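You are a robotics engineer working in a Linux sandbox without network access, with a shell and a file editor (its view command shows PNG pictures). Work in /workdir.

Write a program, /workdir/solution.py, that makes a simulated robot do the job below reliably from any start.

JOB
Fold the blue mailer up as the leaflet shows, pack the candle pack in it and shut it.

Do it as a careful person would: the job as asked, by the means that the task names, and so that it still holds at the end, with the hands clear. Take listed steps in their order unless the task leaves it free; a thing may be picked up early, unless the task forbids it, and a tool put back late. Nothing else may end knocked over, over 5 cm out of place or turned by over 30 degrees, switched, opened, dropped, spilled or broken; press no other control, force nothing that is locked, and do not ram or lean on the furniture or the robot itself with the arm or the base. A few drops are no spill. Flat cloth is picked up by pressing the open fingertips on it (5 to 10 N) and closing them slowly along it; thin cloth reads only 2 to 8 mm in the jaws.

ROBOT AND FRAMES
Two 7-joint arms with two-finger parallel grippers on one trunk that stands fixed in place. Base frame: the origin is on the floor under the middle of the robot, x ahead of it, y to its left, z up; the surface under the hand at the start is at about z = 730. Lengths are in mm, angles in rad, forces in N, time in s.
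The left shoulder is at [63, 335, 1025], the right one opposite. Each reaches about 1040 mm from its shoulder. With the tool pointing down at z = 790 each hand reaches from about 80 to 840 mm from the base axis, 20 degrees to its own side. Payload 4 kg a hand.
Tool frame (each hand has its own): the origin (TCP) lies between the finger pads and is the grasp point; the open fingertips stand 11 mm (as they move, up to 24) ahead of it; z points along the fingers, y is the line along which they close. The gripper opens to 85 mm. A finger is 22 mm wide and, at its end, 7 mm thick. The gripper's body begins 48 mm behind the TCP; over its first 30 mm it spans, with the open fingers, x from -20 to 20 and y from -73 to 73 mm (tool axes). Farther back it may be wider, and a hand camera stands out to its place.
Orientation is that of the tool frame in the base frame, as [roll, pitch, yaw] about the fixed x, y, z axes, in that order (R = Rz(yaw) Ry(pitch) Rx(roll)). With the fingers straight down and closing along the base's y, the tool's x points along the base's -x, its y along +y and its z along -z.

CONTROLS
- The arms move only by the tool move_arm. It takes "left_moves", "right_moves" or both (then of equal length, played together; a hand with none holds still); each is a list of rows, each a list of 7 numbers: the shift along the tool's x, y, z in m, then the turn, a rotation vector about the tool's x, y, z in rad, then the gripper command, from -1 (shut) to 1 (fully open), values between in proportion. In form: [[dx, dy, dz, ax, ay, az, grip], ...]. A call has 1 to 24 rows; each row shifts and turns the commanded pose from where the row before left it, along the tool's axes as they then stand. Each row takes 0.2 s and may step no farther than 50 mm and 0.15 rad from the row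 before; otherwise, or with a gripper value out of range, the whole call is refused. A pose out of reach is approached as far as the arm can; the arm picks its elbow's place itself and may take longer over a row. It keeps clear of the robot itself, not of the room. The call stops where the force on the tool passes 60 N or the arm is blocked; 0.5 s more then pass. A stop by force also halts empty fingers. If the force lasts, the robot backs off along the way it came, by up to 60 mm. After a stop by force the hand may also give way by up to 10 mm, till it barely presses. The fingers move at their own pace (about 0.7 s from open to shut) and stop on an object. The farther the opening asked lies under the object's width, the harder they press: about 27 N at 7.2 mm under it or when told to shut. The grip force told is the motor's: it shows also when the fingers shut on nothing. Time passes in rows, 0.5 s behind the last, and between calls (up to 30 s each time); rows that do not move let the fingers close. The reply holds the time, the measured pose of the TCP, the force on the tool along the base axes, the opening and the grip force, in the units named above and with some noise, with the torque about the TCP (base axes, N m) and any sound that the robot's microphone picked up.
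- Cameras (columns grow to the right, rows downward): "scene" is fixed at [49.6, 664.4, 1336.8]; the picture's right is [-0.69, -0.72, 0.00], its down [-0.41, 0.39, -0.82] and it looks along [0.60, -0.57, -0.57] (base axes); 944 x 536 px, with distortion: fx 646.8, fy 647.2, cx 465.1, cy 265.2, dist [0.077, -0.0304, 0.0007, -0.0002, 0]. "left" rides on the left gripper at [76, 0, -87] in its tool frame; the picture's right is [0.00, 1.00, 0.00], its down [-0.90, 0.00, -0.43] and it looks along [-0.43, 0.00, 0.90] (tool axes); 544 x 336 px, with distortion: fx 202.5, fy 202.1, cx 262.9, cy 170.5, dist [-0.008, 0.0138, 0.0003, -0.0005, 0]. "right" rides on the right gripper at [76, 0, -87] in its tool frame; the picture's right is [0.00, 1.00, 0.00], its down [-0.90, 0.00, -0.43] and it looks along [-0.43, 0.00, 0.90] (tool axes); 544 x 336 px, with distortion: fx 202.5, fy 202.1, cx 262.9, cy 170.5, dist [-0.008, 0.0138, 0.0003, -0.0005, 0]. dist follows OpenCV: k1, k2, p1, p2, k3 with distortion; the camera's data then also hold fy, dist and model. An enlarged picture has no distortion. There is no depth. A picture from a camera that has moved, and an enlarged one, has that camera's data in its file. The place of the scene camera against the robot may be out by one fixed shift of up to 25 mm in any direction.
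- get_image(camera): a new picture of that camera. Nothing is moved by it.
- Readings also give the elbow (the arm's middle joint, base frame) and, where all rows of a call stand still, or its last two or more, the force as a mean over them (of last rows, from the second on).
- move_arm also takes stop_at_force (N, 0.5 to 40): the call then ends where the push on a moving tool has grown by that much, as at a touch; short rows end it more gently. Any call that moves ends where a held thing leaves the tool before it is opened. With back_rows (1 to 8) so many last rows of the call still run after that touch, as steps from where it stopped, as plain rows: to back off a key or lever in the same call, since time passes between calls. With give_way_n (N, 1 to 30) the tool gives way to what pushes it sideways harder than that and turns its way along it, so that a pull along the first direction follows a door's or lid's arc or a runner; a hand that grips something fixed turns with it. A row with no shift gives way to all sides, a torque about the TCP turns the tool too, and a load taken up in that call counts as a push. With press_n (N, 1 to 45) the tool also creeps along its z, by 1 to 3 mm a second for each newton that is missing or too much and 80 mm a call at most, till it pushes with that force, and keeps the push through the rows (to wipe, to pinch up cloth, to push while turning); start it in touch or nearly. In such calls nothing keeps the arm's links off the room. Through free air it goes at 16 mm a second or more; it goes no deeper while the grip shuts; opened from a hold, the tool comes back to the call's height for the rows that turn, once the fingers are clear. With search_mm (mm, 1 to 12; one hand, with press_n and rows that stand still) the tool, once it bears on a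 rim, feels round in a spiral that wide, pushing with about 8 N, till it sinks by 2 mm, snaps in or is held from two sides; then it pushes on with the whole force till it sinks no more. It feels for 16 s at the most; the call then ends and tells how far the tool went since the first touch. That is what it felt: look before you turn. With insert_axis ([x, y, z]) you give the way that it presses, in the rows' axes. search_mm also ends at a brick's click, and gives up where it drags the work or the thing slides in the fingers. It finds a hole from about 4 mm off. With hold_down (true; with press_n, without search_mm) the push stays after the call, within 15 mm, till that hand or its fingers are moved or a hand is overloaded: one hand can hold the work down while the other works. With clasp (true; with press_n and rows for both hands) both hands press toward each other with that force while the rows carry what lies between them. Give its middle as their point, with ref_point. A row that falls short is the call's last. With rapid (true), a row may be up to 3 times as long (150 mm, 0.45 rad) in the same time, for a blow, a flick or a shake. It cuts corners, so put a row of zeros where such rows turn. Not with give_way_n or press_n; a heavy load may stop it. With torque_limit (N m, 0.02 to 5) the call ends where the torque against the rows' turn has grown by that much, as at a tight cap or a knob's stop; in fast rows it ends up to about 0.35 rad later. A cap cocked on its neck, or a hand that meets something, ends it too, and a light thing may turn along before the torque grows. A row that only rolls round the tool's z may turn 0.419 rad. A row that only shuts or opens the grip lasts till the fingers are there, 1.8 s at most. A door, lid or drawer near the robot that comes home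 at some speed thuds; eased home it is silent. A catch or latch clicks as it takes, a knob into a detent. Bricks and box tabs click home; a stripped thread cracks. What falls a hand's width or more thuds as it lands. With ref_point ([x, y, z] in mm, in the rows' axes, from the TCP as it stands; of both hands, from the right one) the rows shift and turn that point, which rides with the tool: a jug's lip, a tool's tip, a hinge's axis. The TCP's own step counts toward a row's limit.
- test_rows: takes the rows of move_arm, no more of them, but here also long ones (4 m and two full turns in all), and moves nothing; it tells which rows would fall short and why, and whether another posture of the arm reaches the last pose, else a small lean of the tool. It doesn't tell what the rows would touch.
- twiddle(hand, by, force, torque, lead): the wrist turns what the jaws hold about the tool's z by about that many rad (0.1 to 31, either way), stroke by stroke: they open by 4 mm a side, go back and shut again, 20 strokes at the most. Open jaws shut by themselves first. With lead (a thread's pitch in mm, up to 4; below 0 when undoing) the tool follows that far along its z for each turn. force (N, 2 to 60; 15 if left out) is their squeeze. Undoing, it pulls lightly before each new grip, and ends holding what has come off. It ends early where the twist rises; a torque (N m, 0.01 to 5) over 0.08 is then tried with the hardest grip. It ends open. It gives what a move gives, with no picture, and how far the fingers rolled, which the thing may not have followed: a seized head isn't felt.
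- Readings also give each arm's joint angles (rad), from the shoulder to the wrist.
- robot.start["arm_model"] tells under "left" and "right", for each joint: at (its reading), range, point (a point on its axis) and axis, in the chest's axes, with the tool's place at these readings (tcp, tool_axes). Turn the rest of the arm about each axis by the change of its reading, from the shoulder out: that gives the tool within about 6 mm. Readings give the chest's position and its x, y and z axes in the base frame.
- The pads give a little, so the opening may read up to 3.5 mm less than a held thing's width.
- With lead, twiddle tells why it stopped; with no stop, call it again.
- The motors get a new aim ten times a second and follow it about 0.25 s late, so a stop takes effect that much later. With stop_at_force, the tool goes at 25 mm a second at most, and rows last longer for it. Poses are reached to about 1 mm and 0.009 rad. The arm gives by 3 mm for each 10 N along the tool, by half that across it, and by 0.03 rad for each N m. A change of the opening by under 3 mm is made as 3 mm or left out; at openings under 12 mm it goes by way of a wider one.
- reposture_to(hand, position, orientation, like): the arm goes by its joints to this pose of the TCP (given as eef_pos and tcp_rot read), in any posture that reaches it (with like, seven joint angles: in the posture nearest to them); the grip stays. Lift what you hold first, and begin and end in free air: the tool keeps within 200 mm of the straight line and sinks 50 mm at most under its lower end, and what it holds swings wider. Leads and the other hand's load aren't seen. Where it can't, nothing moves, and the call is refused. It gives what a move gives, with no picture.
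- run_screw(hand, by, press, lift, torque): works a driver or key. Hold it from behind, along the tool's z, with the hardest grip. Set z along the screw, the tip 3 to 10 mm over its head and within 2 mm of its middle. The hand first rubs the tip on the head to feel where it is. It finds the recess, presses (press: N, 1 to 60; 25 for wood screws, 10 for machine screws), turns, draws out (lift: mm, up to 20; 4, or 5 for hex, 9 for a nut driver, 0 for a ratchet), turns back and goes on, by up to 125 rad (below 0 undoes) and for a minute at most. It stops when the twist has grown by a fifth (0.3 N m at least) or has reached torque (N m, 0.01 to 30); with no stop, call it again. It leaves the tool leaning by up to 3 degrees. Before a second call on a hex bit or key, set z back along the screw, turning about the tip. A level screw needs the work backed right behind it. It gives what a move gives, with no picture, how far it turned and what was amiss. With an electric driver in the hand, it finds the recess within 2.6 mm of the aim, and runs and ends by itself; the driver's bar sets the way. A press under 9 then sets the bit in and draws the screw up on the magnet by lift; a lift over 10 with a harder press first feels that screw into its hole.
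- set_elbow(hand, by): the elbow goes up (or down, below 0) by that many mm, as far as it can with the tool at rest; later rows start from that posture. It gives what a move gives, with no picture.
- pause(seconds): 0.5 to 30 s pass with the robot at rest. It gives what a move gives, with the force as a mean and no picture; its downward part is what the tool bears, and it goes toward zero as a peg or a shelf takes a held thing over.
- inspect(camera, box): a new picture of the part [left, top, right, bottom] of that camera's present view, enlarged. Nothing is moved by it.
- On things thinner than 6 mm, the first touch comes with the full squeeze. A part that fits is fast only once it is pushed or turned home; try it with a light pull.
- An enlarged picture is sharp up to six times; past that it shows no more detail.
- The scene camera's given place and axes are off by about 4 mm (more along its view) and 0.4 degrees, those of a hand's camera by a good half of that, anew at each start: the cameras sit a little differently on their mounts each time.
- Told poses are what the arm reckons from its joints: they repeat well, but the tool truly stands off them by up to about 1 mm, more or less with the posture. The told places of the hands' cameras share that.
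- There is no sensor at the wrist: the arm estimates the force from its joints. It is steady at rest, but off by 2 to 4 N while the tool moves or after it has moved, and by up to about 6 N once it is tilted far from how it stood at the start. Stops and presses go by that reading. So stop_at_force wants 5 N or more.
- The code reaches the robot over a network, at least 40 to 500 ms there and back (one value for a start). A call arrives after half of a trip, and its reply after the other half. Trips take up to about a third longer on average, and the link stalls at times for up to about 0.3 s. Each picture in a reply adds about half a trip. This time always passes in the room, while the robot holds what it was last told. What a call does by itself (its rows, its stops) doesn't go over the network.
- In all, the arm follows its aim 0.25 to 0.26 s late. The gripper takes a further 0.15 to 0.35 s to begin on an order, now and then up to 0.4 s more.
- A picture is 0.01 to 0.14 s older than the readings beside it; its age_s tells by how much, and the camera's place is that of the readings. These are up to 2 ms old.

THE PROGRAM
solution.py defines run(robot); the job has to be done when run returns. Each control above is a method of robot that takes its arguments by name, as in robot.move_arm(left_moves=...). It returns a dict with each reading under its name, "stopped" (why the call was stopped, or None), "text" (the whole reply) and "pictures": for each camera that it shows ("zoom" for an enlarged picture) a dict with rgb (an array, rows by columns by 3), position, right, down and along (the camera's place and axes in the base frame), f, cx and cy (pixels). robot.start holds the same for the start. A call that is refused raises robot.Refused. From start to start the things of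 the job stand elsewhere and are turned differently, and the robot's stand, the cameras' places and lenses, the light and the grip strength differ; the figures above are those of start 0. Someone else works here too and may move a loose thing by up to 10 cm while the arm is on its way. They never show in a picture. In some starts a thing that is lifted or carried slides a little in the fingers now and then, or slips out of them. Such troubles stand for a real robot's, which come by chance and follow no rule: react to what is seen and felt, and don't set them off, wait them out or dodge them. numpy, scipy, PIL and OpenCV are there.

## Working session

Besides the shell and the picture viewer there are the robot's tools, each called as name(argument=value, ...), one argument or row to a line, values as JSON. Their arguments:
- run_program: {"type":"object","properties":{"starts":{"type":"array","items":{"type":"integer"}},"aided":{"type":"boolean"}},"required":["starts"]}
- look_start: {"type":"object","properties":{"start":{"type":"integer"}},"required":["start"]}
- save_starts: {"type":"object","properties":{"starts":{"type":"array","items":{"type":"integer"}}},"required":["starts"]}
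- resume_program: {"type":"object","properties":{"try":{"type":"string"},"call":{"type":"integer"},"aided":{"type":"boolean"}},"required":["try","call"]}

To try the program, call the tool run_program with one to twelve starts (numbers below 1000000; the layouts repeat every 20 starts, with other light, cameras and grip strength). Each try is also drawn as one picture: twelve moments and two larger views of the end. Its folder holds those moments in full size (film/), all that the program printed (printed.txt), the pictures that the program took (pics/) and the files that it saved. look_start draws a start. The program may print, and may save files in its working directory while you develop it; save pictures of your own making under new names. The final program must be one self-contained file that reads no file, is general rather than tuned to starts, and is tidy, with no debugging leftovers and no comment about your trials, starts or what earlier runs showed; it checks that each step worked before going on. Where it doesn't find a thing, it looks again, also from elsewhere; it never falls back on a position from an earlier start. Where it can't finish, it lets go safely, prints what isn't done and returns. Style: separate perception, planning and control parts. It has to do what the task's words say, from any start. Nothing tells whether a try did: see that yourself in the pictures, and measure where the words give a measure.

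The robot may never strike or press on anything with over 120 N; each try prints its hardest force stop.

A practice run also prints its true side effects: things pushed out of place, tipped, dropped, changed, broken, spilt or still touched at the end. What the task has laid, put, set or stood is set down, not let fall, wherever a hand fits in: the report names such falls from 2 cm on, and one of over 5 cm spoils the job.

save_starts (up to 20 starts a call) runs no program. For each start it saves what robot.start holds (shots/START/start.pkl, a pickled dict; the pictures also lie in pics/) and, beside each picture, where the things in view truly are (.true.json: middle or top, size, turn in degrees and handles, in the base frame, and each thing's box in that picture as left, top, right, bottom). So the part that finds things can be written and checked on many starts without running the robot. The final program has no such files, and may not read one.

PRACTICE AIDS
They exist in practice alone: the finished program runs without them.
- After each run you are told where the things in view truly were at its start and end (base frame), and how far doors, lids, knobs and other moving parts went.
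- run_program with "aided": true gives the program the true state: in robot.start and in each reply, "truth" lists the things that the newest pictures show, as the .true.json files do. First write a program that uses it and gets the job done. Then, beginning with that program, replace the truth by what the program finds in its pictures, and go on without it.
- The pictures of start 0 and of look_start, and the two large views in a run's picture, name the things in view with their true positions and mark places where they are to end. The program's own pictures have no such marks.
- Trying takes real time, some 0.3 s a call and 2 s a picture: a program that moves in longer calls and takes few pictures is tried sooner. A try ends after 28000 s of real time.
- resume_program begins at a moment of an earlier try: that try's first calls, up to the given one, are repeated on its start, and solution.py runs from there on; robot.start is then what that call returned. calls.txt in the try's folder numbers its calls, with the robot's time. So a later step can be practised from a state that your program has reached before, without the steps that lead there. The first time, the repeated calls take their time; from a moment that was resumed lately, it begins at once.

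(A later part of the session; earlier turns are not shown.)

```bash
cd /workdir && cat src/4_control.py && cat src/5_job.py
```

```text
# ================================================================ control: the arms

class Arms:
    """Turns fingertip poses into rows for move_arm and keeps track of the commanded poses."""

    ELBOW_HEIGHT = {'left': 1130, 'right': 1175}

    def __init__(self, robot):
        self.robot = robot
        self.reading = robot.start
        self.aim = {}
        self.clicked = False
        for hand in HANDS:
            wrist = np.degrees(self.reading[hand + '_joint angles'][6])
            self.adopt(hand, SIGN[hand] * (wrist + 28), float(np.clip(self.opening(hand), 0, OPEN)))

    def opening(self, hand):
        return self.reading[hand + '_opening']

    def force(self, hand):
        return np.array(self.reading[hand + '_ft_force'])

    def pinches_card(self, hand):
        return self.aim[hand].opening == 0 and 0.5 * CARD < self.opening(hand) < 2.5 * CARD

    def adopt(self, hand, azimuth, opening):
        """Takes the measured pose as the commanded one."""
        axes = Rotation.from_euler('xyz', self.reading[hand + '_tcp_rot']).as_matrix()
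        tip = np.array(self.reading[hand + '_eef_pos']) + axes[:, 2] * tip_ahead(opening)
        self.aim[hand] = Pose(tip, tool_turn(axes, azimuth), opening)

    @staticmethod
    def between(a, b, part):
        return Pose(*(p + (q - p) * part for p, q in zip(a, b)))

    @staticmethod
    def row(a, b):
        axes_a, axes_b = tool_axes(a.turn), tool_axes(b.turn)
        shift = b.tip - axes_b[:, 2] * tip_ahead(b.opening) - a.tip + axes_a[:, 2] * tip_ahead(a.opening)
        turn = Rotation.from_matrix(axes_a.T @ axes_b).as_rotvec()
        return [*map(float, axes_a.T @ shift / 1000), *map(float, turn), float(b.opening / OPEN * 2 - 1)]

    def row_count(self, a, b, step):
        sixths = np.array([self.row(self.between(a, b, k / 6), self.between(a, b, (k + 1) / 6)) for k in range(6)])
        shift = 6000 * np.linalg.norm(sixths[:, :3], axis=1).max()
        turn = 6 * np.linalg.norm(sixths[:, 3:6], axis=1).max()
        only_rolls = shift < 1e-6 and np.abs(sixths[:, 3:5]).max() < 1e-9
        rows = max(shift / step, turn / (0.4 if only_rolls else 0.14), abs(b.opening - a.opening) / 30, 1)
        return int(np.ceil(rows - 1e-6))

    def move(self, paths, step=45, touch=None):
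        """Plays the hands' lists of poses together, in rows of at most `step` mm; with `touch`, only up to a push
        of that many newtons."""
        tracks = {hand: [self.aim[hand]] for hand in paths}
        for k in range(max(map(len, paths.values()))):
            goals = {hand: path[min(k, len(path) - 1)] for hand, path in paths.items()}
            count = max(self.row_count(tracks[hand][-1], goals[hand], step) for hand in paths)
            for hand, track in tracks.items():
                track += [self.between(track[-1], goals[hand], (i + 1) / count) for i in range(count)]
        for first in range(0, len(track) - 1, 24):
            parts = {hand: track[first:first + 25] for hand, track in tracks.items()}
            rows = {hand + '_moves': list(map(self.row, part, part[1:])) for hand, part in parts.items()}
            self.reading = self.robot.move_arm(**rows, **({'stop_at_force': touch} if touch else {}))
            self.clicked |= 'click' in self.reading['text']
            self.aim.update({hand: part[-1] for hand, part in parts.items()})
            stop = self.reading['stopped'] or ('out of reach' if 'out of reach' in self.reading['text'] else None)
            if not stop:
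                continue
            number = re.search(r'in row (\d+)', stop)
            reached = min(first + (int(number.group(1)) if number else 24), len(track) - 1)
            for hand, track in tracks.items():
                self.adopt(hand, track[reached].turn[0], track[reached].opening)
            if 'left the tool' in stop:
                rest = {hand: track[reached + 1:] or track[-1:] for hand, track in tracks.items()}
                return self.move(rest, step, touch)
            if touch and number:
                return
            raise Failed(stop)

    def roll(self, hand, azimuth):
        """Turns a hand about its own axis."""
        aim = self.aim[hand]
        self.move({hand: [aim._replace(turn=vec(azimuth, *aim.turn[1:]))]})

    def posture(self, hand, pose):
        """Goes to a pose with the wrist bent the natural way and the elbow out and low."""
        aim, axes = self.aim[hand], tool_axes(pose.turn)
        if np.abs(pose.turn - aim.turn).max() < 30 and self.reading[hand + '_joint angles'][5] > 0.5:
            self.move({hand: [pose._replace(opening=aim.opening)]})
        else:
            like = np.radians([-42, 74, -105, 104, 57, 79, SIGN[hand] * pose.turn[0] - 60])
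            self.reading = self.robot.reposture_to(
                hand=hand, position=(pose.tip - axes[:, 2] * tip_ahead(aim.opening)).tolist(),
                orientation=Rotation.from_matrix(axes).as_euler('xyz').tolist(), like=like.tolist())
            self.adopt(hand, pose.turn[0], aim.opening)
        self.set_elbow(hand, self.ELBOW_HEIGHT[hand])

    def set_elbow(self, hand, height):
        rise = height - self.reading[hand + '_elbow'][2]
        if abs(rise) > 25:
            self.reading = self.robot.set_elbow(hand=hand, by=float(rise))

    def bear(self, hand, force):
        """Shifts the aim of a hand that presses on something until it feels the given force."""
        for _ in range(3):
            miss = self.force(hand) - force
            if np.linalg.norm(miss) > 4:
                self.move({hand: [self.aim[hand]._replace(tip=self.aim[hand].tip + miss * vec(.45, .5, .6))]}, 6)

    def wait(self, seconds):
        self.reading = self.robot.pause(seconds=seconds)


# ================================================================ control: the job

class Job:
    """Runs the steps in the leaflet's order. Each looks first, checks its result and is repeated if it failed."""

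    TRIES = 4

    def __init__(self, robot):
        self.robot, self.arms, self.eyes = robot, Arms(robot), Eyes(robot)
        self.box = Frame(450, 50, -90)
        self.folds = dict.fromkeys(PANELS, 0.0)
        self.home = self.span = self.pack = self.holder = None
        self.tries = 0

    def steps(self):
        return [('find the mailer and the candle pack', self.survey),
                ('slide the blank into reach', self.slide_blank),
                ('raise the back wall', self.raise_back),
                ('raise the front wall', self.raise_front),
                ('turn in the right ears', partial(self.turn_ears, 'right')),
                ('turn in the left ears', partial(self.turn_ears, 'left')),
                ('roll in the left side', partial(self.roll_side, 'left')),
                ('roll in the right side', partial(self.roll_side, 'right')),
                ('put the candle pack in', self.put_pack),
                ('fold the tuck flap', self.crease_flap),
                ('fold the wings and shut the lid', self.shut_lid)]

    def run(self, first=0):
        steps = self.steps()[first:]
        for index, (name, step) in enumerate(steps):
            for self.tries in range(self.TRIES):
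                try:
                    step()
                    break
                except (Failed, self.robot.Refused) as trouble:
                    print(f'Could not {name}: {trouble}')
                    self.let_go()
            else:
                print('Not done:', '; '.join(name for name, _ in steps[index:]))
                return
        print('The mailer is folded, packed and shut.')

    # ---------------------------------------------------------------- moving and looking

    def go(self, step=45, touch=None, **paths):
        self.arms.move({hand: [way if isinstance(way, Pose) else self.box.pose(hand, way)
                               for way in (path if isinstance(path, list) else [path])]
                        for hand, path in paths.items()}, step, touch)

    def do(self, hand, path, step=45):
        self.go(step, **{hand: path})

    def both(self, path, step=45):
        self.go(step, left=path, right=path)

    def roll(self, hand, azimuth):
        self.arms.roll(hand, self.box.pose(hand, VIEW._replace(azimuth=azimuth)).turn[0])

    def stand_by(self, hand, way=VIEW):
        """Brings a free hand to where it sees the mailer, in a posture that suits the work ahead."""
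        self.arms.posture(hand, self.square().pose(hand, way))

    def square(self):
        return self.box._replace(yaw=-90)

    def overview(self):
        for hand in HANDS:
            self.stand_by(hand)
        self.look()

    def let_go(self):
        """Opens the hands, draws them back and lifts them clear."""
        self.holder = None
        for hand in HANDS:
            aim = self.arms.aim[hand]
            loose = aim._replace(opening=min(max(aim.opening, self.arms.opening(hand) + 16), OPEN))
            back = loose._replace(tip=loose.tip - 60 * tool_axes(loose.turn)[:, 2])
            high = Pose(vec(*back.tip[:2], TABLE + 240), vec(back.turn[0], 0, 0), back.opening)
            for path in ([loose] * 4 + [back], [high]) if aim.tip[2] < TABLE + 180 else ():
                try:
                    self.do(hand, path, 30)
                except Failed as trouble:
                    print(f'The {hand} hand was held up while leaving: {trouble}')

    def look(self):
        """Measures the mailer's place and folds; returns how far it is from where it was expected."""
        expected = self.box
        self.box, self.folds = self.eyes.mailer(self.box, self.folds)
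        return self.box.gap(expected)

    def confirm(self):
        """A last look before a hand touches."""
        self.require(self.look() < 6, 'the mailer has moved')

    @staticmethod
    def require(condition, trouble):
        if not condition:
            raise Failed(trouble)

    def pinch(self, hand, way, what):
        self.do(hand, [way] * 3, 15)
        self.require(self.arms.pinches_card(hand), f'{what} is not between the fingers')

    def hold_front(self, hand):
        """Has this hand pinch the front wall; the other one lets go of it afterwards."""
        if self.holder == hand and self.arms.pinches_card(hand):
            return
        self.stand_by(hand)
        self.look()
        self.do(hand, drawn_back(front_grip(30), 60)._replace(opening=30))
        self.confirm()
        self.do(hand, front_grip(30), 30)
        self.pinch(hand, front_grip(), 'the front wall')
        self.release_front()
        self.holder = hand

    def release_front(self):
        if self.holder:
            self.do(self.holder, [front_grip(0, 36)] + [front_grip(24, 36)] * 3
                    + [drawn_back(front_grip(24, 36), 60), VIEW], 30)
        self.holder = None

    def regrip_front(self):
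        """Sets the holding hand anew where the mailer has shifted in it."""
        loose = self.box.pose(self.holder, front_grip(24))
        self.do(self.holder, [front_grip()] + [loose] * 3)
        self.look()
        self.do(self.holder, front_grip(24))
        self.pinch(self.holder, front_grip(), 'the front wall')

    # ---------------------------------------------------------------- the steps

    def survey(self):
        self.box = Frame(450, (50, -80, 180, 50)[self.tries], -90)
        high = VIEW._replace(z=240)
        for hand in HANDS:
            self.stand_by(hand, high)
        self.both(high)
        blank = self.eyes.blank()
        self.box = Frame(*blank.world((0, 40, 0))[:2], -90)
        pictures = []
        for way in (Way(140, -40, 170, 250, 12, 20), Way(140, 40, 170, 110, 12, -20), high):
            self.both(way)
            pictures += self.eyes.pictures()
        self.box = self.home = self.eyes.calibrate(pictures, blank)
        self.span = self.eyes.table_span(pictures, self.box)
        self.pack = self.eyes.pack(pictures)

    def slide_blank(self):
        """Uses a back ear as a handle: lifts the lid off the table by it and slides the blank into place."""
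        self.overview()
        self.pack = self.eyes.pack(self.eyes.pictures())
        route = sliding_route(self.box, folding_place(self.home, self.span, self.pack), self.span, self.pack)
        handle = lambda *pose, start=self.box: facing_robot(start, ear_grip(pose[0], pose[1], 15, *pose[2:]))
        self.take_ear(handle)
        self.do('left', [handle(wall, 90) for wall in np.linspace(self.folds['back'], 28, 4)[1:]])
        self.do('left', [place.pose('left', handle(wall, 90)) for place, wall in zip(route, range(30, 46, 3))], 20)
        self.require(self.arms.pinches_card('left'), 'the back ear slipped out')
        self.box = route[-1]
        self.do('left', [handle(35, 112), handle(22, 75)] + [handle(20, 65, 22)] * 3, 20)
        self.do('left', [drawn_back(handle(20, 65, 22), 110)])
        self.folds.update({'back': 18, 'left back ear': 58})
        self.overview()
        self.require(self.box.gap(route[-1]) < 20, 'it is not in its place')

    def take_ear(self, grip):
        """Pinches the left back ear; one that lies flat is first stood up, with the blank held down."""
        wall, ear = self.folds['back'], self.folds['left back ear']
        if wall > 10 or ear > 30:
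            self.arms.posture('left', self.box.pose('left', drawn_back(grip(wall, ear, 28), 130)))
            self.do('left', drawn_back(grip(wall, ear, 28), 65))
            self.confirm()
            self.do('left', grip(wall, ear, 28), 25)
            return self.pinch('left', grip(wall, ear), 'the back ear')
        hold, pad = blank_hold(self.box), lambda *at: facing_robot(self.box, ear_pad(*at))
        press, crack, stand = edge_lift(92.4, 53.1, 4.5 + 0.7 * self.tries)
        self.arms.posture('left', self.box.pose('left', pad(155, 150)))
        self.go(left=pad(155, 60), right=hold._replace(z=50))
        self.confirm()
        self.do('right', hold, 15)
        self.confirm()
        self.do('left', [pad(*p) for p in press], 20)
        self.do('left', [pad(*p) for p in crack], 8)
        self.do('left', [pad(*p) for p in stand], 8)
        self.do('left', grip(0, 90, OPEN, 40), 15)
        self.pinch('left', grip(0, 90), 'the back ear')
        self.do('right', [drawn_back(hold, 40), self.square().pose('right', VIEW)])

    def raise_back(self):
        """Overfolds the wall by its ear and waits for the crease to set, so that it springs back to upright."""
        if self.tries:
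            self.overview()
        self.take_ear(lambda *pose: ear_grip(pose[0], pose[1], 38, *pose[2:]))
        self.do('left', [ear_swing(wall) for wall in np.linspace(self.folds['back'], 56, 5)[1:]])
        self.arms.set_elbow('left', 1075 + 0.8 * self.box.y)
        self.do('left', [ear_swing(wall) for wall in range(64, 137, 8)])
        self.do('left', [ear_swing(wall) for wall in (143, 150, 152)])
        self.require(self.arms.pinches_card('left'), 'the back ear slipped out')
        self.arms.wait(30)
        self.do('left', [ear_grip(*s, 38) for s in ((143, -22), (130, -12), (115, 0), (100, 8), (92, 10))])
        self.do('left', [ear_grip(92, 10, 38, 30)] * 3)
        self.do('left', [drawn_back(ear_grip(92, 10, 38, 30), 70), VIEW])
        self.folds.update({'back': 86, 'left back ear': 5, 'right back ear': -12})
        self.look()
        self.require(self.folds['back'] > 74, 'it does not stay up')

    def raise_front(self):
        """Presses the base down, lifts the wall by its edge, overfolds it and keeps hold of it."""
        self.stand_by('left')
        self.stand_by('right', VIEW._replace(azimuth=270))
        self.look()
        hold = Way(15, 18, 16, 270, 37, -7)
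        press, crack, stand = edge_lift(56.5, 54.5, 6 + 0.7 * self.tries)
        self.go(left=front_pad(122, 70), right=drawn_back(hold, 100))
        self.confirm()
        self.do('right', hold)
        self.do('right', hold._replace(u=18, y=13, z=-13), 12)
        self.arms.bear('right', rot(Z, self.box.yaw) @ vec(0, 5, 42))
        self.confirm()
        self.do('left', [front_pad(*p) for p in press], 20)
        self.do('left', [front_pad(*p) for p in crack], 8)
        self.do('left', [front_pad(*p, tilt) for p, tilt in zip(stand, (0, 0, 0, 0, -6, -12))], 8)
        self.do('left', [front_push(85)] * 3)
        self.do('left', [front_push(wall) for wall in range(100, 161, 10)], 12)
        self.arms.wait(15)
        self.do('left', [front_push(wall) for wall in range(150, 79, -10)], 15)
        self.do('left', front_grip(30))
        self.pinch('left', front_grip(), 'the front wall')
        self.holder = 'left'
        self.folds.update({'front': 90, 'left front ear': -25, 'right front ear': -25})
        self.do('right', [hold, drawn_back(hold, 100), VIEW._replace(azimuth=270)])

    def turn_ears(self, hand):
        """Pushes each ear nearly flat against its wall, so that it springs back to a right angle."""
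        self.hold_front(OTHER[hand])
        for end in ('back', 'front'):
            if self.folds[f'{hand} {end} ear'] < 70:
                self.stand_by(hand)
                self.look()
                first = ear_push(end, -40)
                self.do(hand, [drawn_back(first, 75), first])
                self.do(hand, [ear_push(end, ear) for ear in np.linspace(-20, 167, 13)], 15)
                self.arms.wait(2)
                self.do(hand, [ear_push(end, ear) for ear in np.linspace(150, 70, 5)], 20)
                self.do(hand, [drawn_back(ear_push(end, 70), 80), VIEW])
                self.folds[f'{hand} {end} ear'] = 85
        self.look()
        self.require(min(self.folds[f'{hand} {end} ear'] for end in ('back', 'front')) >= 70, 'an ear stands out')

    def roll_side(self, hand):
        holder = OTHER[hand]
        self.hold_front(holder)
        self.stand_by(hand, VIEW._replace(azimuth=270))
        self.look()
        self.do(holder, front_grip(0, 25), 8)
        if self.folds[hand + ' outer'] < 25:
            self.crease_side(hand)
        if self.folds[holder + ' inner'] < 60:
            self.straighten_back(hand)
        self.stand_by(hand, VIEW._replace(azimuth=270))
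        self.look()
        self.tuck_side(hand)
        self.do(holder, front_grip(0, 31), 8)
        self.folds.update({f'{hand} {part}': 90 for part in ('outer', 'top', 'inner', 'front ear', 'back ear')})
        self.folds.update(back=90, front=90)
        self.look()
        self.require(self.arms.clicked, 'the tabs did not click')

    def crease_side(self, hand):
        """Tips the mailer to get a finger under the side, pulls the side upright and creases its top inward."""
        holder = OTHER[hand]
        self.do(hand, side_pad(235, 130, 0))
        for _ in range(3):
            tipped = turned(front_grip(0, 36), vec(95.6, 0, 0), rot(Y, 5))
            self.go(**{hand: side_pad(225, 45, 30), holder: tipped})
            self.do(hand, [side_pad(218, 12, 30), side_pad(199, 10, 30)], 20)
            self.do(holder, [front_grip(), front_grip(0, 25)], 10)
            self.do(hand, [side_scoop(18), side_grip(15, 60, 40)], 15)
            self.do(hand, [side_grip(15, 60)] * 3)
            if self.arms.pinches_card(hand):
                break
            self.do(hand, side_pad(235, 130, 0))
            self.regrip_front()
        self.require(self.arms.pinches_card(hand), 'the side is not between the fingers')
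        self.do(hand, [side_grip(*s) for s in ((25, 60), (35, 62), (50, 70), (70, 85), (88, 103))], 15)
        self.require(self.arms.pinches_card(hand), 'the side slipped out')
        self.do(hand, [side_crease(88, 103)] * 2)
        self.do(hand, [side_crease(91, total) for total in range(110, 211, 20)], 12)
        self.do(hand, [side_crease(*s) for s in ((88, 185), (78, 160), (65, 135, 5), (52, 112, 15), (38, 88, 30))], 15)
        self.do(hand, [side_crease(38, 88, 30)._replace(z=125), VIEW._replace(azimuth=270)])
        self.folds.update({hand + ' outer': 43, hand + ' top': 40, hand + ' inner': 12})

    def straighten_back(self, hand):
        """Nudges the open lid forward, so that the back wall stands upright and its ears clear the side."""
        def behind(u, y, z):
            return Way(u, y, z, 270, 0, 0, 40)

        self.do(hand, [behind(120, 0, 235), behind(45, 170, 235), behind(45, 170, 185)])
        self.do(hand, behind(45, 35, 188), 25)
        self.do(hand, behind(45, 110, 188), 12)
        self.do(hand, [behind(45, 110, 240), behind(180, 0, 240)])
        self.folds['back'] = 88

    def tuck_side(self, hand):
        """Rolls the inner wall over and down between the fingers, squeezes it and presses its tabs home."""
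        self.arms.clicked = False
        self.do(hand, [side_pad(200, 125, 30), side_push(44, 60, 42, 40)])
        self.do(hand, side_push(44, 90, 42, 27), 20)
        self.do(hand, [side_push(*s) for s in ((50, 112, 42, 27), (58, 128, 42, 28), (70, 152, 40))], 12)
        self.do(hand, [side_push(80, 170, 32), side_push(88, 185, 22)], 12)
        self.do(hand, [side_pad(97.8, 38, 10), side_pad(97.8, 24, 0), side_pad(97.8, 8, 0)], 8)
        self.do(hand, [side_pad(97.3, 8, 0, 28)] * 2)
        self.do(hand, [side_pad(92.3, 8, 0, 0)] * 4)
        self.do(hand, [side_pad(92.3, 8, 0, 0)] + [side_pad(106, 8, 0, 28)] * 3)
        self.do(hand, [side_pad(106, 72, 0, 28), side_pad(86, 72, 0, 0, 0), side_pad(86, 64, 0, 0, 0)])
        self.do(hand, side_pad(86, 44, 0, 0, 0), 4)
        self.do(hand, [side_pad(86, 100, 0, 0), VIEW._replace(azimuth=270)])

    def put_pack(self):
        self.release_front()
        self.overview()
        self.take_pack()
        u, y, _ = self.box.local(self.arms.aim['right'].tip)
        lifted = Way(max(u, 215), y - 30, 160, self.arms.aim['right'].turn[0] - self.box.yaw)
        self.do('right', [lifted, over_base(-25, 160)._replace(u=235), over_base(-25, 110)._replace(u=150),
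                          over_base(-20, 100)], 30)
        self.require(self.arms.opening('right') > 45, 'it slipped out')
        self.confirm()
        shift = self.box.local(self.eyes.pack(self.eyes.pictures(), 86).world((0, 0, 0)))[0]
        self.do('right', over_base(-8, 80)._replace(u=-shift), 30)
        self.go(12, 9, right=over_base(-5, 17)._replace(u=-shift))
        rest = over_base(-5, self.box.local(self.arms.aim['right'].tip)[2] + 6, 64)._replace(u=-shift)
        self.do('right', [rest] * 3)
        self.do('right', [rest._replace(y=-8, z=70), rest._replace(y=-25, z=130), VIEW], 30)
        self.look()
        self.pack = self.eyes.pack(self.eyes.pictures(), CARD)
        self.require(abs(self.box.local(self.pack.world((0, 0, 0)))[0]) < 6, 'it is not in the middle')

    def take_pack(self):
        def above(z, opening, lean=0):
            yaw = self.box.yaw + (self.pack.yaw - self.box.yaw + 90) % 180 - 90
            return self.pack._replace(yaw=yaw).pose('right', Way(0, 0, z, 180, lean, -150 - yaw, opening))

        self.pack = self.eyes.pack(self.eyes.pictures())
        self.do('right', above(150, 80, 15))
        for _ in range(4):
            expected = self.pack
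            self.do('right', above(65, 80))
            self.pack = self.eyes.pack(self.eyes.pictures())
            if np.hypot(self.pack.x - expected.x, self.pack.y - expected.y) < 8:
                break
        self.do('right', [above(50, 80), above(25, 80)] + [above(14, 0)] * 4)
        self.require(self.arms.opening('right') > 45, 'it is not between the fingers')
        self.do('right', above(45, 0), 15)

    def crease_flap(self):
        """Slides the mailer to where it is shut and bends the tuck flap, which springs most of the way back."""
        self.hold_front('left')
        self.box = closing_place(self.home, self.span)
        self.do('left', front_grip(), 15)
        self.stand_by('right')
        if self.look() > 3:
            self.regrip_front()
        self.do('left', front_grip(0, 28), 8)
        near = flap_grip(0, self.folds['flap'], 40)
        self.do('right', [drawn_back(near, 70)._replace(u=170), drawn_back(near, 70), near])
        self.pinch('right', near._replace(opening=0), 'the flap')
        self.do('right', [flap_grip(-flap / 9, flap) for flap in (15, 30, 45, 60, 78)])
        self.require(self.arms.pinches_card('right'), 'the flap slipped out')
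        self.do('right', [flap_grip(0, flap) for flap in (55, 35, 20)])
        off = flap_grip(0, 24, 30)
        self.do('right', [off] * 3 + [drawn_back(off, 60), VIEW._replace(z=240)])
        self.release_front()
        self.folds['flap'] = 30

    def shut_lid(self):
        for hand in HANDS:
            self.stand_by(hand, VIEW._replace(z=220))
        self.look()
        self.enter_wings()
        self.enter_flap()
        self.do('right', [lid_push(84), lid_push(90), lid_push(90, 11)], 8)
        self.arms.wait(8)
        self.do('right', [lid_push(90, -30), VIEW._replace(azimuth=270)], 20)
        self.folds.update(lid=90, flap=90)
        self.overview()
        self.require(self.folds['lid'] > 85 and self.folds['flap'] > 70, 'the lid is not down')

    def enter_wings(self):
        """Each hand folds a wing; together they swing the lid until the wings are between the side walls."""
        near = wing_grip(self.folds['lid'], self.folds['left wing'], 30)
        self.both(drawn_back(near, 70), 30)
        self.confirm()
        self.both([near] + [near._replace(opening=0)] * 3, 30)
        self.require(all(map(self.arms.pinches_card, HANDS)), 'a wing is not between the fingers')
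        self.both([wing_grip(0, wing) for wing in (24, 48, 72, 96)])
        for hand in HANDS:
            self.arms.set_elbow(hand, 1195)
        self.both([lowered(wing_grip(lid, 95), 3) for lid in (10, 20, 28)])
        self.both([lowered(wing_grip(lid, 95), 4) for lid in (36, 42, 46)])
        self.require(all(map(self.arms.pinches_card, HANDS)), 'a wing slipped out')
        self.folds.update({'lid': 45, 'flap': 35, 'left wing': 88, 'right wing': 88})

    def enter_flap(self):
        """The left hand folds the flap in behind the front wall while the right one keeps the mailer from sliding."""
        loose = wing_grip(46, 92, 14)
        leave = [lowered(wing_grip(46, 94), 1)] + [loose] * 3 + [drawn_back(loose, 45)]
        self.do('left', leave + [Way(130, -70, 195, 60, 25, -30, 30)], 30)
        self.do('left', [drawn_back(flap_push(47, 33), 50), flap_push(47, 33)], 25)
        self.do('right', leave + [Way(170, -60, 170, 90, 28, -10, 26)], 30)
        self.roll('right', 180)
        self.look()
        self.roll('right', 270)
        self.arms.set_elbow('right', 1200)
        self.do('right', [backstop(150, 70, 130), backstop(60, 95, 70), backstop(0, 85, 38), backstop(-12, 70.5, 34)], 30)
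        self.do('left', [flap_push(*s) for s in ((50, 45), (52, 60), (54, 75), (56, 90), (58, 106))], 6)
        self.do('left', [astride(-48, 74), astride(-49, 68), astride(-50, 62)], 4)
        self.do('right', [backstop(-12, 85, 38), backstop(60, 95, 80), lid_push(66, -30), lid_push(68)], 30)
        self.do('right', lid_push(77), 8)
        self.do('left', [astride(-58, 66, 80)] * 2 + [astride(-58, 130, 80), VIEW._replace(azimuth=0, lean=10)], 30)


def run(robot):
    Job(robot).run()
```

```bash
cd /workdir && cat dev/mk.sh dev/dbg.py dev/true_eyes.py dev/smoke.py && cat dev/scan.py dev/fake.py
```

```text
#!/bin/bash
# usage: mk.sh true|spy|final ["python statements before j.run"] [first step]
cd /workdir
if [ $1 = final ]; then cat src/*.py > solution.py; else
cat src/*.py dev/dbg.py dev/$1_eyes.py > solution.py
printf '\n\ndef run(robot):\n    spy = Spy(robot, %s); j = spy.job = Job(spy)\n    %s\n    try: j.run(%s)\n    except Exception: log(traceback.format_exc()); raise\n' "${4:-0}" "${2:-pass}" "${3:-0}" >> solution.py; fi
python3 -c "import solution"; rm -rf log.txt calls.pkl looks.pkl __pycache__; date


# ================================================================ development only
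np.set_printoptions(precision=1, suppress=True, linewidth=160)
import pickle, sys, traceback
_LOG = open('log.txt', 'w'); _PK = open('calls.pkl', 'wb'); _LK = open('looks.pkl', 'wb')
def log(*a):
    _LOG.write(' '.join(str(x) for x in a) + '\n'); _LOG.flush()
def print(*a):
    log('PRINT', *a); sys.stdout.write(' '.join(map(str, a))[:110] + '\n')
TRUE_NAME = {'front': 'front wall', 'back': 'back wall', 'lid': 'lid', 'flap': 'tuck flap'}
for _s in HANDS: TRUE_NAME.update({f'{_s} {a}': f'{_s} {b}' for a, b in (('front ear',) * 2, ('back ear',) * 2, ('wing', 'lid wing'), ('outer', 'outer wall'), ('top', 'wall top'), ('inner', 'inner wall'))})
def where():
    f = sys._getframe(2)
    while f and (f.f_code.co_name in ('move', 'go', 'do', 'both', 'roll', 'pinch', 'bear', 'posture', 'stand_by', 'overview', 'set_elbow', 'wait', 'look', 'confirm', 'pictures', 'mailer', 'pack', 'call', 'note_look') or f.f_code.co_name[0] == '<'): f = f.f_back
    return f'{f.f_code.co_name}:{f.f_lineno}' if f else ''
class Spy:
    """wraps the robot: counts calls, logs poses and truth"""
    def __init__(s, robot, n=0):
        s._r = robot; s.start = robot.start; s.Refused = robot.Refused; s.n = n; s.T = {}; s.all = {}; s.job = None; s.fresh = {}
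        s.last = robot.start; s.note(robot.start)
    def note(s, r):
        out = []
        for t in r.get('truth', []):
            s.all[t['name']] = t; s.fresh[t['name']] = t
            if ('mailer' in t['name'] or 'candle' in t['name']) and 'inside' not in t['name']:
                k = ''.join(w[0] if t['name'] != 'blue mailer lid' else w for w in t['name'].replace('blue mailer ', '').split())
                if 'now' in t:
                    v = round(t['now'])
                    if s.T.get(k, 0) != v: out.append(f'{k}={v}')
                else:
                    f = s.job.box if s.job else Frame(0, 0, 0)
                    v = (*t['centre'], t['yaw'], t['tilt'])
                    if s.T.get(k) != v: out.append(f"{k}=({','.join(str(round(x)) for x in f.local(t['centre']))}|{wrap(t['yaw'] - f.yaw):.0f},{t['tilt']:.0f})")
                s.T[k] = v
        return '-> ' + ' '.join(sorted(out)) if out else ''
    def __getattr__(s, name):
        fn = getattr(s._r, name)
        def call(**kw):
            try: r = fn(**kw)
            except s.Refused as e: log('REFUSED', name, e); raise
            s.n += 1
            if name == 'test_rows': return r
            pickle.dump((name, kw, {k: v for k, v in r.items() if k != 'pictures'}), _PK); _PK.flush()
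            s.last = {**s.last, **r}; ms = []; f = s.job.box; g = lambda v: ','.join('%.0f' % x for x in v)
            for h in HANDS:
                if h + '_moves' in kw or kw.get('hand') == h:
                    R = Rotation.from_euler('xyz', r[h + '_tcp_rot']).as_matrix(); w = min(max(r[h + '_opening'], 0), 85)
                    m = vec(SIGN[h], 1, 1)
                    ms.append(f"{h[0].upper()}({g(m * f.local(np.array(r[h + '_eef_pos']) + R[:, 2] * tip_ahead(w)))}) F({g(m * (np.array(r[h + '_ft_force']) @ rot(Z, f.yaw)))})" + (f' w{w:.1f}' if w > .4 else '') + ' q[' + g([*np.degrees(r[h + '_joint angles']), r[h + '_elbow'][2]]) + ']')
            extra = [l[:200] for l in r['text'].split('\n') if not l.startswith(('time', 'left_', 'right_', 'chest', 'left joints', 'right joints'))] if name not in ('get_image', 'inspect') else []
            n = s.note(r)
            if name not in ('get_image', 'inspect') or n: log(f'[{s.n}] {where()} {name[:4] if name != "move_arm" else ""} t={r.get("time", 0):.0f}', *ms, *extra, n)
            return r
        return call
    def true_frame(s):
        M = {'back wall': (0, 56.5), 'front wall': (0, -56.5), 'left outer wall': (-95.6, 0), 'right outer wall': (95.6, 0)}
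        T = s.fresh; flat = lambda n: abs(s.all.get('blue mailer ' + n, {}).get('now', 99)) < 2
        for n, k in (('left', -1), ('right', 1)):
            if flat(n + ' outer wall'): M.update({n + ' wall top': (k * 151, 0), n + ' inner wall': (k * 157.6, 0)})
            if flat('front wall'): M[n + ' front ear'] = (k * 92.4, -84.8)
            if flat('back wall'): M.update({n + ' back ear': (k * 92.4, 84.8), n + ' lid wing': (k * 84.6, 164.8), 'lid': (0, 111.6), 'tuck flap': (0, 221.2)})
        b = T.get('blue mailer') or s.all['blue mailer']; A = [(0, 0)]; B = [b['centre'][:2]]
        for n, p in M.items():
            if 'blue mailer ' + n in T: A.append(p); B.append(T['blue mailer ' + n]['pivot'][:2])
        A = np.array(A, float); B = np.array(B, float); a = A - A.mean(0); c = B - B.mean(0)
        th = np.degrees(np.arctan2((a[:, 0] * c[:, 1] - a[:, 1] * c[:, 0]).sum(), (a * c).sum())) if len(A) > 2 else b['yaw']
        return Frame(*(B.mean(0) - rot(Z, th)[:2, :2] @ A.mean(0)), th)
    def true_folds(s):
        return {k: s.fresh['blue mailer ' + n]['now'] for k, n in TRUE_NAME.items() if 'blue mailer ' + n in s.fresh}
    def note_look(s, kind, pics, **k):
        aided = 'blue mailer' in s.all
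        pickle.dump(dict(kind=kind, at=where(), pics=pics, box=tuple(s.true_frame()) if aided else None, folds=s.true_folds(), pack=s.fresh.get('candle pack'), openings=[s.last[h + '_opening'] for h in HANDS], **k), _LK); _LK.flush()

LEGS = [(413.0, 125.0, 510.0), (354.0, 77.0, 410.0), (374.0, -99.0, 460.0), (426.0, 18.0, 460.0), (478.0, 100.0, 510.0), (389.0, 23.0, 460.0), (347.0, 83.0, 460.0), (472.0, 178.0, 560.0), (402.0, 126.0, 460.0), (481.0, 173.0, 510.0), (415.0, 37.0, 510.0), (432.0, 143.0, 510.0), (456.0, 127.0, 510.0), (381.0, 143.0, 460.0), (345.0, 44.0, 410.0), (474.0, 124.0, 560.0), (391.0, 165.0, 460.0), (427.0, 119.0, 460.0), (355.0, 127.0, 410.0), (505.0, 204.0, 510.0)]
class Eyes:
    def __init__(s, robot): s.r = robot; s.names = []
    def pictures(s):
        s.r.fresh = {}; s.names = []
        for c in ('left', 'right', 'scene'):
            s.r.get_image(camera=c); s.names.append(f'{s.r.n:03d}_{c}')
        return list(s.names)
    def blank(s):
        s.r.note_look('blank', s.pictures()); return s.r.true_frame()
    def calibrate(s, pictures, blank):
        s.r.note_look('calibrate', pictures); return s.r.true_frame()
    def table_span(s, pictures, box):
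        x = min(LEGS, key=lambda l: np.hypot(l[0] - box.x, l[1] - box.y))[2]; return x - 212, x + 242
    def pack(s, pictures, bottom=0):
        s.r.note_look('pack', pictures, bottom=bottom); t = s.r.all['candle pack']; return Frame(*t['centre'][:2], t['yaw'])
    def mailer(s, box, folds):
        s.r.note_look('mailer', s.pictures(), expected=(tuple(box), dict(folds))); new = s.r.true_frame()
        log('   look', where(), np.array(new), box.local((new.x, new.y, 0))[:2], round(new.yaw - box.yaw, 1))
        return new, {**folds, **s.r.true_folds()}
"""runs solution.py (a dev build) on the kinematic fake, to catch slips of the pen"""
import sys,os,runpy; sys.path.insert(0,'/workdir/dev')
from kinrun import *
os.chdir('/tmp'); n=4
real=[r for name,kw,r in calls('041_start4')+calls('042_start200') if name=='get_image']
f=Fake(n);f.leg=L[n][2];st=pickle.load(open('/workdir/shots/4/start.pkl','rb'))
truth=[t for r in real for t in r['truth']]
Fake.get_image=lambda s,camera:dict({k:v for k,v in real[-1].items()},truth=truth,pictures={camera:st['pictures'][camera]})
g=runpy.run_path('/workdir/solution.py');G=g['run'].__globals__
G['Job'].require=staticmethod(lambda *a:None);G['Arms'].bear=lambda *a:None
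g['run'](f);print(open('/tmp/log.txt').read()[-600:])
import sys; sys.path.insert(0,'/workdir/dev')
from kinrun import *
import collections, multiprocessing as mp, io, contextlib
def one(n):
    g={};exec(compile(open('/tmp/all.py').read(),'/tmp/all.py','exec'),g)
    f,j=make(g,n)
    with contextlib.redirect_stdout(io.StringIO()): j.run()
    return n,faults(f),f.t,f.post
if __name__=='__main__':
    load(); N=list(map(int,sys.argv[1:])) or range(20)
    with mp.Pool(2) as p: R=p.map(one,N)
    A=collections.defaultdict(list)
    for n,F,t,_ in R:
        for k,v in F.items(): A[k].append(f'{n}:{v:.0f}')
    for k,v in sorted(A.items(),key=lambda t:int(t[0][0].split(':')[1])): print(*k,' '.join(v))
    print('t',R[0][2]);Q=np.vstack([r[3] for r in R]);print('postures',len(Q)/len(R),np.median(Q,0),Q.min(0),Q.max(0))
"""kinematic stand-in for the robot"""
import sys; sys.path.insert(0,'/workdir/dev')
from ctl import *
from scipy.optimize import least_squares
CH=np.array([0,0,1025.])
def segdist(a,b,c,d):
    p=a+(b-a)*np.linspace(0,1,8)[:,None];q=c+(d-c)*np.linspace(0,1,8)[:,None];return np.linalg.norm(p[:,None]-q,axis=2).min()
class Fake:
    class Refused(Exception): pass
    def __init__(s,start=0):
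        st=pickle.load(open(f'/workdir/shots/{start}/start.pkl','rb'));s.q={h:np.array(st[h+'_joint angles']) for h in('left','right')};s.w={'left':85,'right':85}
        s.t=0;s.tag='';s.job=None;s.rec=[];s.start=dict(st,**s.read());s.trace=[]
    def read(s):
        r=dict(stopped=None,text='',time=s.t)
        for h,q in s.q.items():
            x,R,_,P=fkj(h,q);r.update({h+'_eef_pos':x*1000+CH,h+'_tcp_rot':Ro.from_matrix(R).as_euler('xyz'),h+'_ft_force':[0,0,0],h+'_torque':[0,0,0],h+'_opening':max(s.w[h],3.3),h+'_joint angles':q.copy(),h+'_elbow':P[3]*1000+CH})
        return r
    def move_arm(s,left_moves=None,right_moves=None,**k):
        M={h:m for h,m in(('left',left_moves),('right',right_moves)) if m};n=len(next(iter(M.values())));T={h:[] for h in M};gap=1e9
        for i in range(n):
            for h,m in M.items():
                r=np.array(m[i]);assert np.linalg.norm(r[:3])<=.0501 and (np.linalg.norm(r[3:6])<=.1501 or np.linalg.norm(r[3:5])<1e-6),r
                x,R,_,_=fkj(h,s.q[h]);want=x+R@r[:3];s.q[h]=play(h,s.q[h],[r]);s.w[h]=(r[6]+1)*42.5;x,_,_,P=fkj(h,s.q[h]);T[h].append(np.r_[np.degrees(s.q[h]),P[3]*1000+CH,1000*np.linalg.norm(x-want),P[5]*1000+CH,*s.room(h)])
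            A=[np.vstack([P[[1,3,5]],x-.1*R[:,2]]) for x,R,_,P in(fkj(h,s.q[h]) for h in('left','right'))]
            gap=min(gap,1000*min(segdist(*A[0][i:i+2],*A[1][j:j+2]) for i in range(3) for j in range(3)))
        s.t+=.2*n+.6
        for h in M: s.rec.append((s.tag,h,np.array(T[h]),gap))
        return s.read()
    def room(s,h):
        x,R,_,P=fkj(h,s.q[h]);x=x*1000+CH;P=P*1000+CH;lx,ly=s.leg;w=s.w[h]/2
        B=[(P[3]+(P[5]-P[3])*k,48) for k in np.linspace(0,1,5)]+[(x-R[:,2]*d,46) for d in(110,160,210,260)]+[(x+R@v,r) for v,r in(((0,w+10,-45),22),((0,-w-10,-45),22),((0,w,15),10),((0,-w,15),10),((80,30,-95),22),((80,-30,-95),22))]
        C=np.array([b[0] for b in B]);r=np.array([b[1] for b in B])
        leg=(np.linalg.norm(C-np.clip(C,(lx-6,ly-6,730),(lx+141,ly+6,861)),axis=1)-r).min()
        t=np.clip((C[:,0]-lx-242)*.454+(C[:,2]-730)*.891,0,304);leaf=(np.hypot(C[:,0]-lx-242-t*.454,C[:,2]-730-t*.891)*np.sign(lx+242+t*.454-C[:,0]+1e3*(t==304))-r).min()
        return leg,leaf
    def pause(s,seconds): s.t+=seconds;return s.read()
    def reposture_to(s,hand,position,orientation,like):
        like=np.array(like);R=Ro.from_euler('xyz',orientation).as_matrix();p=(np.array(position)-CH)/1000
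        def f(q):
            x,B,_,_=fkj(hand,q);return np.r_[1000*(x-p),300*logrot(B@R.T),.5*(q-like)]
        s.q[hand]=least_squares(f,like).x;s.t+=8;return s.read()
def report(f,every=False):
    for tag,h,T,gap in f.rec:
        sg=1 if h=='left' else -1;m=np.abs(T).max(0);why=[]
        if T[:,5].min()<8: why.append('q6min %.0f'%T[:,5].min())
        if m[5]>108: why.append('q6 %.0f'%m[5])
        if m[4]>140: why.append('q5 %.0f'%m[4])
        if m[6]>160: why.append('q7 %.0f'%m[6])
        if m[3]>138: why.append('q4 %.0f'%m[3])
        if T[:,3].min()<25: why.append('q4min %.0f'%T[:,3].min())
        if m[1]>110: why.append('q2 %.0f'%m[1])
        if T[:,9].min()<900: why.append('elbow z %.0f'%T[:,9].min())
        if (sg*T[:,8]).min()<60: why.append('elbow y %.0f'%(sg*T[:,8]).min())
        if m[10]>1: why.append('miss %.0f'%m[10])
        if gap<105: why.append('gap %.0f'%gap)
        if why or every: print(f'  {tag:12s}{h[0]}',T[-1,:7].round().astype(int),*why)
```

```bash
cd /workdir && ls runs/043_start200 runs/043_start200/film; ls runs/043_start200/pics | wc -l; du -sh runs; df -h . | tail -1; cat runs/043_start207/log.txt | tail -75 | cut -c1-260
```

```text
runs/043_start200:
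calls.pkl
calls.txt
film
film.png
log.txt
looks.pkl
pics
printed.txt
solution.py

runs/043_start200/film:
00_0s.png
01_33s.png
02_74s.png
03_151s.png
04_219s.png
05_280s.png
06_324s.png
07_380s.png
08_395s.png
09_419s.png
10_475s.png
11_527s.png
270
975M	runs
/dev/vda        252G  2.5G   79G   4% /
[295] crease_flap:857  t=453 L(57,-57,40) F(0,-2,-1) w2.9 q[-37,85,-90,104,73,63,26,1064] -> bm=(0,-2,2|0,0) cp=(0,-6,21|-1,0)
[296] crease_flap:858  t=454 R(210,-30,188) F(-1,-1,1) q[-34,74,-100,91,58,73,31,1151] 
   look crease_flap:859 [565.7  85.1 -90.1] [-0.1 -1.8] -0.1
[300] crease_flap:861  t=456 L(57,-55,40) F(2,-2,8) w2.9 q[-37,85,-90,104,74,63,26,1065] 
[301] crease_flap:863  t=459 R(46,57,189) F(-2,-2,0) w40.5 q[-3,72,-92,59,62,78,32,1158] 
[302] crease_flap:864  t=460 R(45,58,189) F(-1,-1,1) w3.2 q[-3,72,-91,59,62,78,32,1159] -> lid=0 tf=1
[303] crease_flap:865  t=463 R(46,51,173) F(-2,-3,1) w2.9 q[-1,70,-63,123,160,79,-41,1177] -> bm=(1,1,1|0,0) bw=88 cp=(1,-3,21|-1,0) lid=-4 tf=75
[304] crease_flap:867  t=466 R(45,50,189) F(-3,0,2) w2.9 q[-10,67,-88,86,79,61,16,1198] -> bw=90 fw=89 lid=0 tf=20
[305] crease_flap:869  t=469 R(211,-30,238) F(0,-0,0) q[-33,70,-103,87,54,78,31,1177] -> bm=(1,1,2|0,0) tf=28
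[306] release_front:616  t=472 L(210,-31,191) F(0,-2,-2) q[-51,78,-105,88,55,85,48,1120] -> bm=(-1,-1,1|0,0) cp=(-1,-5,21|0,0)
[307] shut_lid:875  t=473 L(210,-31,222) F(-2,-0,-1) q[-51,75,-106,85,52,87,48,1142] 
[308] shut_lid:875  t=475 R(210,-29,219) F(-1,-0,0) q[-33,71,-102,89,56,75,31,1168] 
   look shut_lid:876 [564.7  86.  -90.3] [-0.9 -1. ] -0.2
[312] enter_wings:889  t=477 L(132,56,199) F(-1,-2,0) w30.0 q[-23,67,-92,67,63,94,44,1197] R(132,57,197) F(-1,-2,-0) w30.0 q[-1,66,-85,55,63,92,36,1200] 
   look enter_wings:890 [564.7  86.  -90.3] [0. 0.] 0.0
[316] enter_wings:891  t=481 L(122,57,129) F(-1,-1,-1) w2.9 q[-23,72,-89,73,67,88,41,1160] R(122,57,127) F(-1,-0,1) w2.9 q[-2,72,-83,61,67,86,33,1164] -> lid=1 llw=-2 rlw=-1
[317] enter_wings:893  t=484 L(81,19,129) F(1,-2,-1) w2.9 q[-16,57,-71,87,63,73,-69,1260] R(81,19,128) F(-0,-1,1) w2.9 q[9,61,-65,68,62,79,-75,1232] -> cp=(0,-5,21|0,0) lid=0 llw=96 rlw=96
[318] enter_wings:895 set_ t=485 L(81,20,130) F(2,-2,-1) w2.9 q[-17,67,-87,87,75,86,-75,1192] -> bm=(0,0,2|0,0) cp=(0,-4,21|0,0)
[319] enter_wings:895 set_ t=487 R(81,19,128) F(0,-0,1) w2.9 q[7,68,-78,68,73,87,-79,1191] -> cp=(0,-5,21|0,0)
[320] enter_wings:896  t=489 L(82,-10,102) F(0,0,2) w2.9 q[-18,66,-82,124,110,82,-116,1201] R(82,-9,101) F(2,-0,4) w2.9 q[10,63,-69,103,102,79,-120,1223] -> bm=(0,3,1|0,0) bw=91 cp=(0,-3,21|0,0) fw=90 lid=27 llw=95 rlw=95
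[321] enter_wings:897  t=490 L(81,-20,78) F(-1,2,2) w2.9 q[-5,76,-67,138,136,104,-142,1135] R(82,-19,77) F(0,0,5) w2.9 q[21,69,-59,114,121,93,-145,1182] -> cp=(0,-3,21|-1,0) lid=46
[322] enter_flap:905  t=493 L(130,-70,196) F(-0,-1,-1) w28.3 q[-48,69,-107,111,67,73,-98,1180] -> llw=87
[323] enter_flap:906  t=496 L(8,-24,144) F(-1,-2,1) w69.9 q[-26,69,-87,91,57,65,-150,1184] -> tf=31
[324] enter_flap:907  t=500 R(170,-60,169) F(-2,-3,-0) w26.8 q[-30,73,-100,103,69,68,-75,1155] -> bm=(-1,2,1|0,0) cp=(-1,-4,21|-1,0) lid=44 rlw=87 tf=35
[325] enter_flap:908  t=502 R(170,-60,169) F(-1,-2,0) w26.8 q[-27,82,-111,103,77,80,10,1089] -> tf=36
[328] enter_flap:909 get_ t=0 -> bm=(-1,1,1|0,0)
   look enter_flap:909 [566.4  87.  -90.2] [-1.   1.7] 0.1
[329] enter_flap:910  t=505 R(171,-61,169) F(-2,-2,0) w26.8 q[-24,89,-119,103,82,89,98,1041] 
[330] enter_flap:911 set_ t=507 R(172,-62,169) F(-1,0,1) w26.8 q[-31,66,-93,103,62,60,109,1200] -> tf=37
[331] enter_flap:912  t=510 R(-11,70,33) F(-1,-2,0) w26.8 q[5,92,-90,35,52,78,144,1019] -> cp=(0,-6,21|-1,0) lid=43 tf=38
[332] enter_flap:913  t=514 L(8,-14,87) F(1,-5,4) w71.2 q[-25,73,-82,91,60,61,-149,1153] -> bm=(0,2,1|-1,0) cp=(0,-4,21|-1,0) lid=53 llw=88 rlw=88 tf=101
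[333] enter_flap:914  t=515 L(7,-13,77) F(0,-1,13) w74.5 q[-25,74,-81,93,63,59,-150,1148] -> lid=63 tf=103
[334] enter_flap:915  t=518 R(55,-11,95) F(-4,0,3) q[-10,77,-85,78,60,64,117,1125] 
[335] enter_flap:916  t=519 R(55,-12,94) F(-0,4,19) q[-11,77,-85,79,61,63,116,1125] -> fw=89 tf=102
[336] enter_flap:917  t=522 L(210,-30,192) F(1,-1,-0) q[-42,60,-89,88,53,84,-135,1241] -> fw=85 lid=64 tf=97
[337] shut_lid:879  t=524 R(55,-7,91) F(6,6,54) q[-12,78,-85,80,61,61,117,1120] -> bw=85 fw=84 lfe=89 lid=71 low=89 tf=88
[338] shut_lid:880 paus t=533 -> bm=(0,1,1|-1,0) bw=84 fw=83 lfe=90 lid=73 lwt=87 row=89 tf=85
[339] shut_lid:881  t=536 R(211,-30,190) F(-0,-2,2) q[-34,70,-96,92,54,69,123,1177] -> bm=(1,-4,1|-2,0) cp=(1,-10,21|-3,0) low=90 row=90 tf=59
[340] shut_lid:883 repo t=546 L(210,-30,191) F(0,-2,-1) q[-52,77,-104,88,54,85,48,1124] 
[341] shut_lid:883 repo t=552 R(210,-29,190) F(-1,0,0) q[-34,72,-99,91,57,72,31,1161] 
   look shut_lid:883 [561.7  85.7 -92.1] [ 1.4 -4.7] -1.9
PRINT Could not fold the wings and shut the lid: the lid is not down
[345] shut_lid:875  t=553 L(209,-39,220) F(-0,-2,-2) q[-52,74,-106,86,52,87,48,1145] 
[346] shut_lid:875  t=554 R(211,-23,220) F(-0,-0,-1) q[-34,70,-102,90,55,75,30,1174] 
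[348] shut_lid:876 get_ t=0 -> lid=60
   look shut_lid:876 [561.7  85.7 -92.1] [0. 0.] 0.0
[350] enter_wings:889  t=560 L(134,-69,136) F(-3,-1,-2) w20.7 q[-40,60,-86,145,123,67,-84,1239] R(124,-69,126) F(-3,-0,0) w20.7 q[23,41,-43,130,114,61,-126,1347] left hand out of reach, approached as far as the arm can: row 9 (row 9: joint 4 at its end (1 is a
PRINT Could not fold the wings and shut the lid: out of reach
[351] let_go:578  t=562 L(135,-74,145) F(-3,-0,-1) w36.9 q[-41,57,-87,145,121,63,-84,1261] left hand out of reach, approached as far as the arm can: row 5 (row 5: joint 4 at its end (1 is at the shoulder); short by 21.0 mm and 0.0 rad) 
PRINT The left hand was held up while leaving: out of reach
[352] let_go:578  t=564 L(145,-110,240) F(1,-2,0) w36.9 q[-34,50,-94,96,49,89,-25,1303] 
[353] let_go:578  t=566 R(134,-113,167) F(-2,-1,0) w36.9 q[25,32,-47,134,105,60,-125,1384] 
[354] let_go:578  t=569 R(133,-114,240) F(-2,0,2) w36.9 q[1,42,-68,82,39,82,-41,1344] 
[355] shut_lid:875 repo t=573 L(209,-38,220) F(-0,-2,-1) w36.9 q[-50,76,-109,86,55,89,46,1129] 
[356] shut_lid:875 repo t=578 R(211,-22,220) F(-1,-0,0) w36.9 q[-35,63,-92,90,45,67,37,1224] 
[357] shut_lid:875 set_ t=579 R(211,-23,220) F(-0,0,1) w36.9 q[-34,68,-98,90,52,72,32,1188] 
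   look shut_lid:876 [561.7  85.7 -92.1] [0. 0.] 0.0
[361] enter_wings:889  t=584 L(133,-68,137) F(-2,-1,-1) w30.8 q[-40,61,-86,145,124,67,-84,1238] R(125,-68,126) F(-3,-2,-0) w33.6 q[29,38,-34,130,115,56,-129,1359] left hand out of reach, approached as far as the arm can: row 9 (row 9: joint 4 at its end (1 is 
PRINT Could not fold the wings and shut the lid: out of reach
[362] let_go:578  t=586 L(135,-73,144) F(-1,-1,-2) w46.7 q[-41,58,-86,145,123,65,-85,1252] left hand out of reach, approached as far as the arm can: row 5 (row 5: joint 4 at its end (1 is at the shoulder); short by 21.0 mm and 0.0 rad) 
PRINT The left hand was held up while leaving: out of reach
[363] let_go:578  t=588 L(144,-108,241) F(0,-1,-1) w46.7 q[-34,50,-94,95,50,89,-25,1300] 
[364] let_go:578  t=590 R(134,-113,167) F(-1,-1,-1) w49.6 q[31,30,-38,134,106,55,-127,1393] 
[365] let_go:578  t=593 R(133,-112,240) F(-2,-1,1) w49.6 q[3,38,-61,82,34,79,-37,1359] 
[366] shut_lid:875 repo t=597 L(210,-37,220) F(0,-2,-2) w46.7 q[-51,77,-109,87,55,89,46,1128] 
[367] shut_lid:875 repo t=602 R(211,-22,220) F(-1,-2,-0) w49.6 q[-33,70,-101,90,55,74,30,1173] 
   look shut_lid:876 [561.7  85.7 -92.1] [0. 0.] 0.0
[371] enter_wings:889  t=606 L(133,-69,137) F(-3,-1,-2) w35.9 q[-39,54,-81,145,126,60,-89,1275] R(124,-68,127) F(-1,-2,-0) w35.9 q[23,41,-43,130,114,61,-127,1346] left hand out of reach, approached as far as the arm can: row 9 (row 9: joint 4 at its end (1 is 
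PRINT Could not fold the wings and shut the lid: out of reach
[372] let_go:578  t=608 L(135,-74,143) F(-3,-1,-3) w52.1 q[-41,58,-86,145,122,65,-85,1252] left hand out of reach, approached as far as the arm can: row 5 (row 5: joint 4 at its end (1 is at the shoulder); short by 21.0 mm and 0.0 rad) 
PRINT The left hand was held up while leaving: out of reach
[373] let_go:578  t=610 L(143,-108,241) F(0,-2,0) w52.1 q[-33,50,-94,95,50,89,-26,1299] 
[374] let_go:578  t=612 R(133,-112,167) F(-3,-1,0) w52.1 q[25,33,-47,133,105,61,-125,1381] 
[375] let_go:578  t=614 R(133,-112,240) F(-0,-1,0) w52.1 q[1,42,-68,82,39,82,-41,1342] 
PRINT Not done: fold the wings and shut the lid
```

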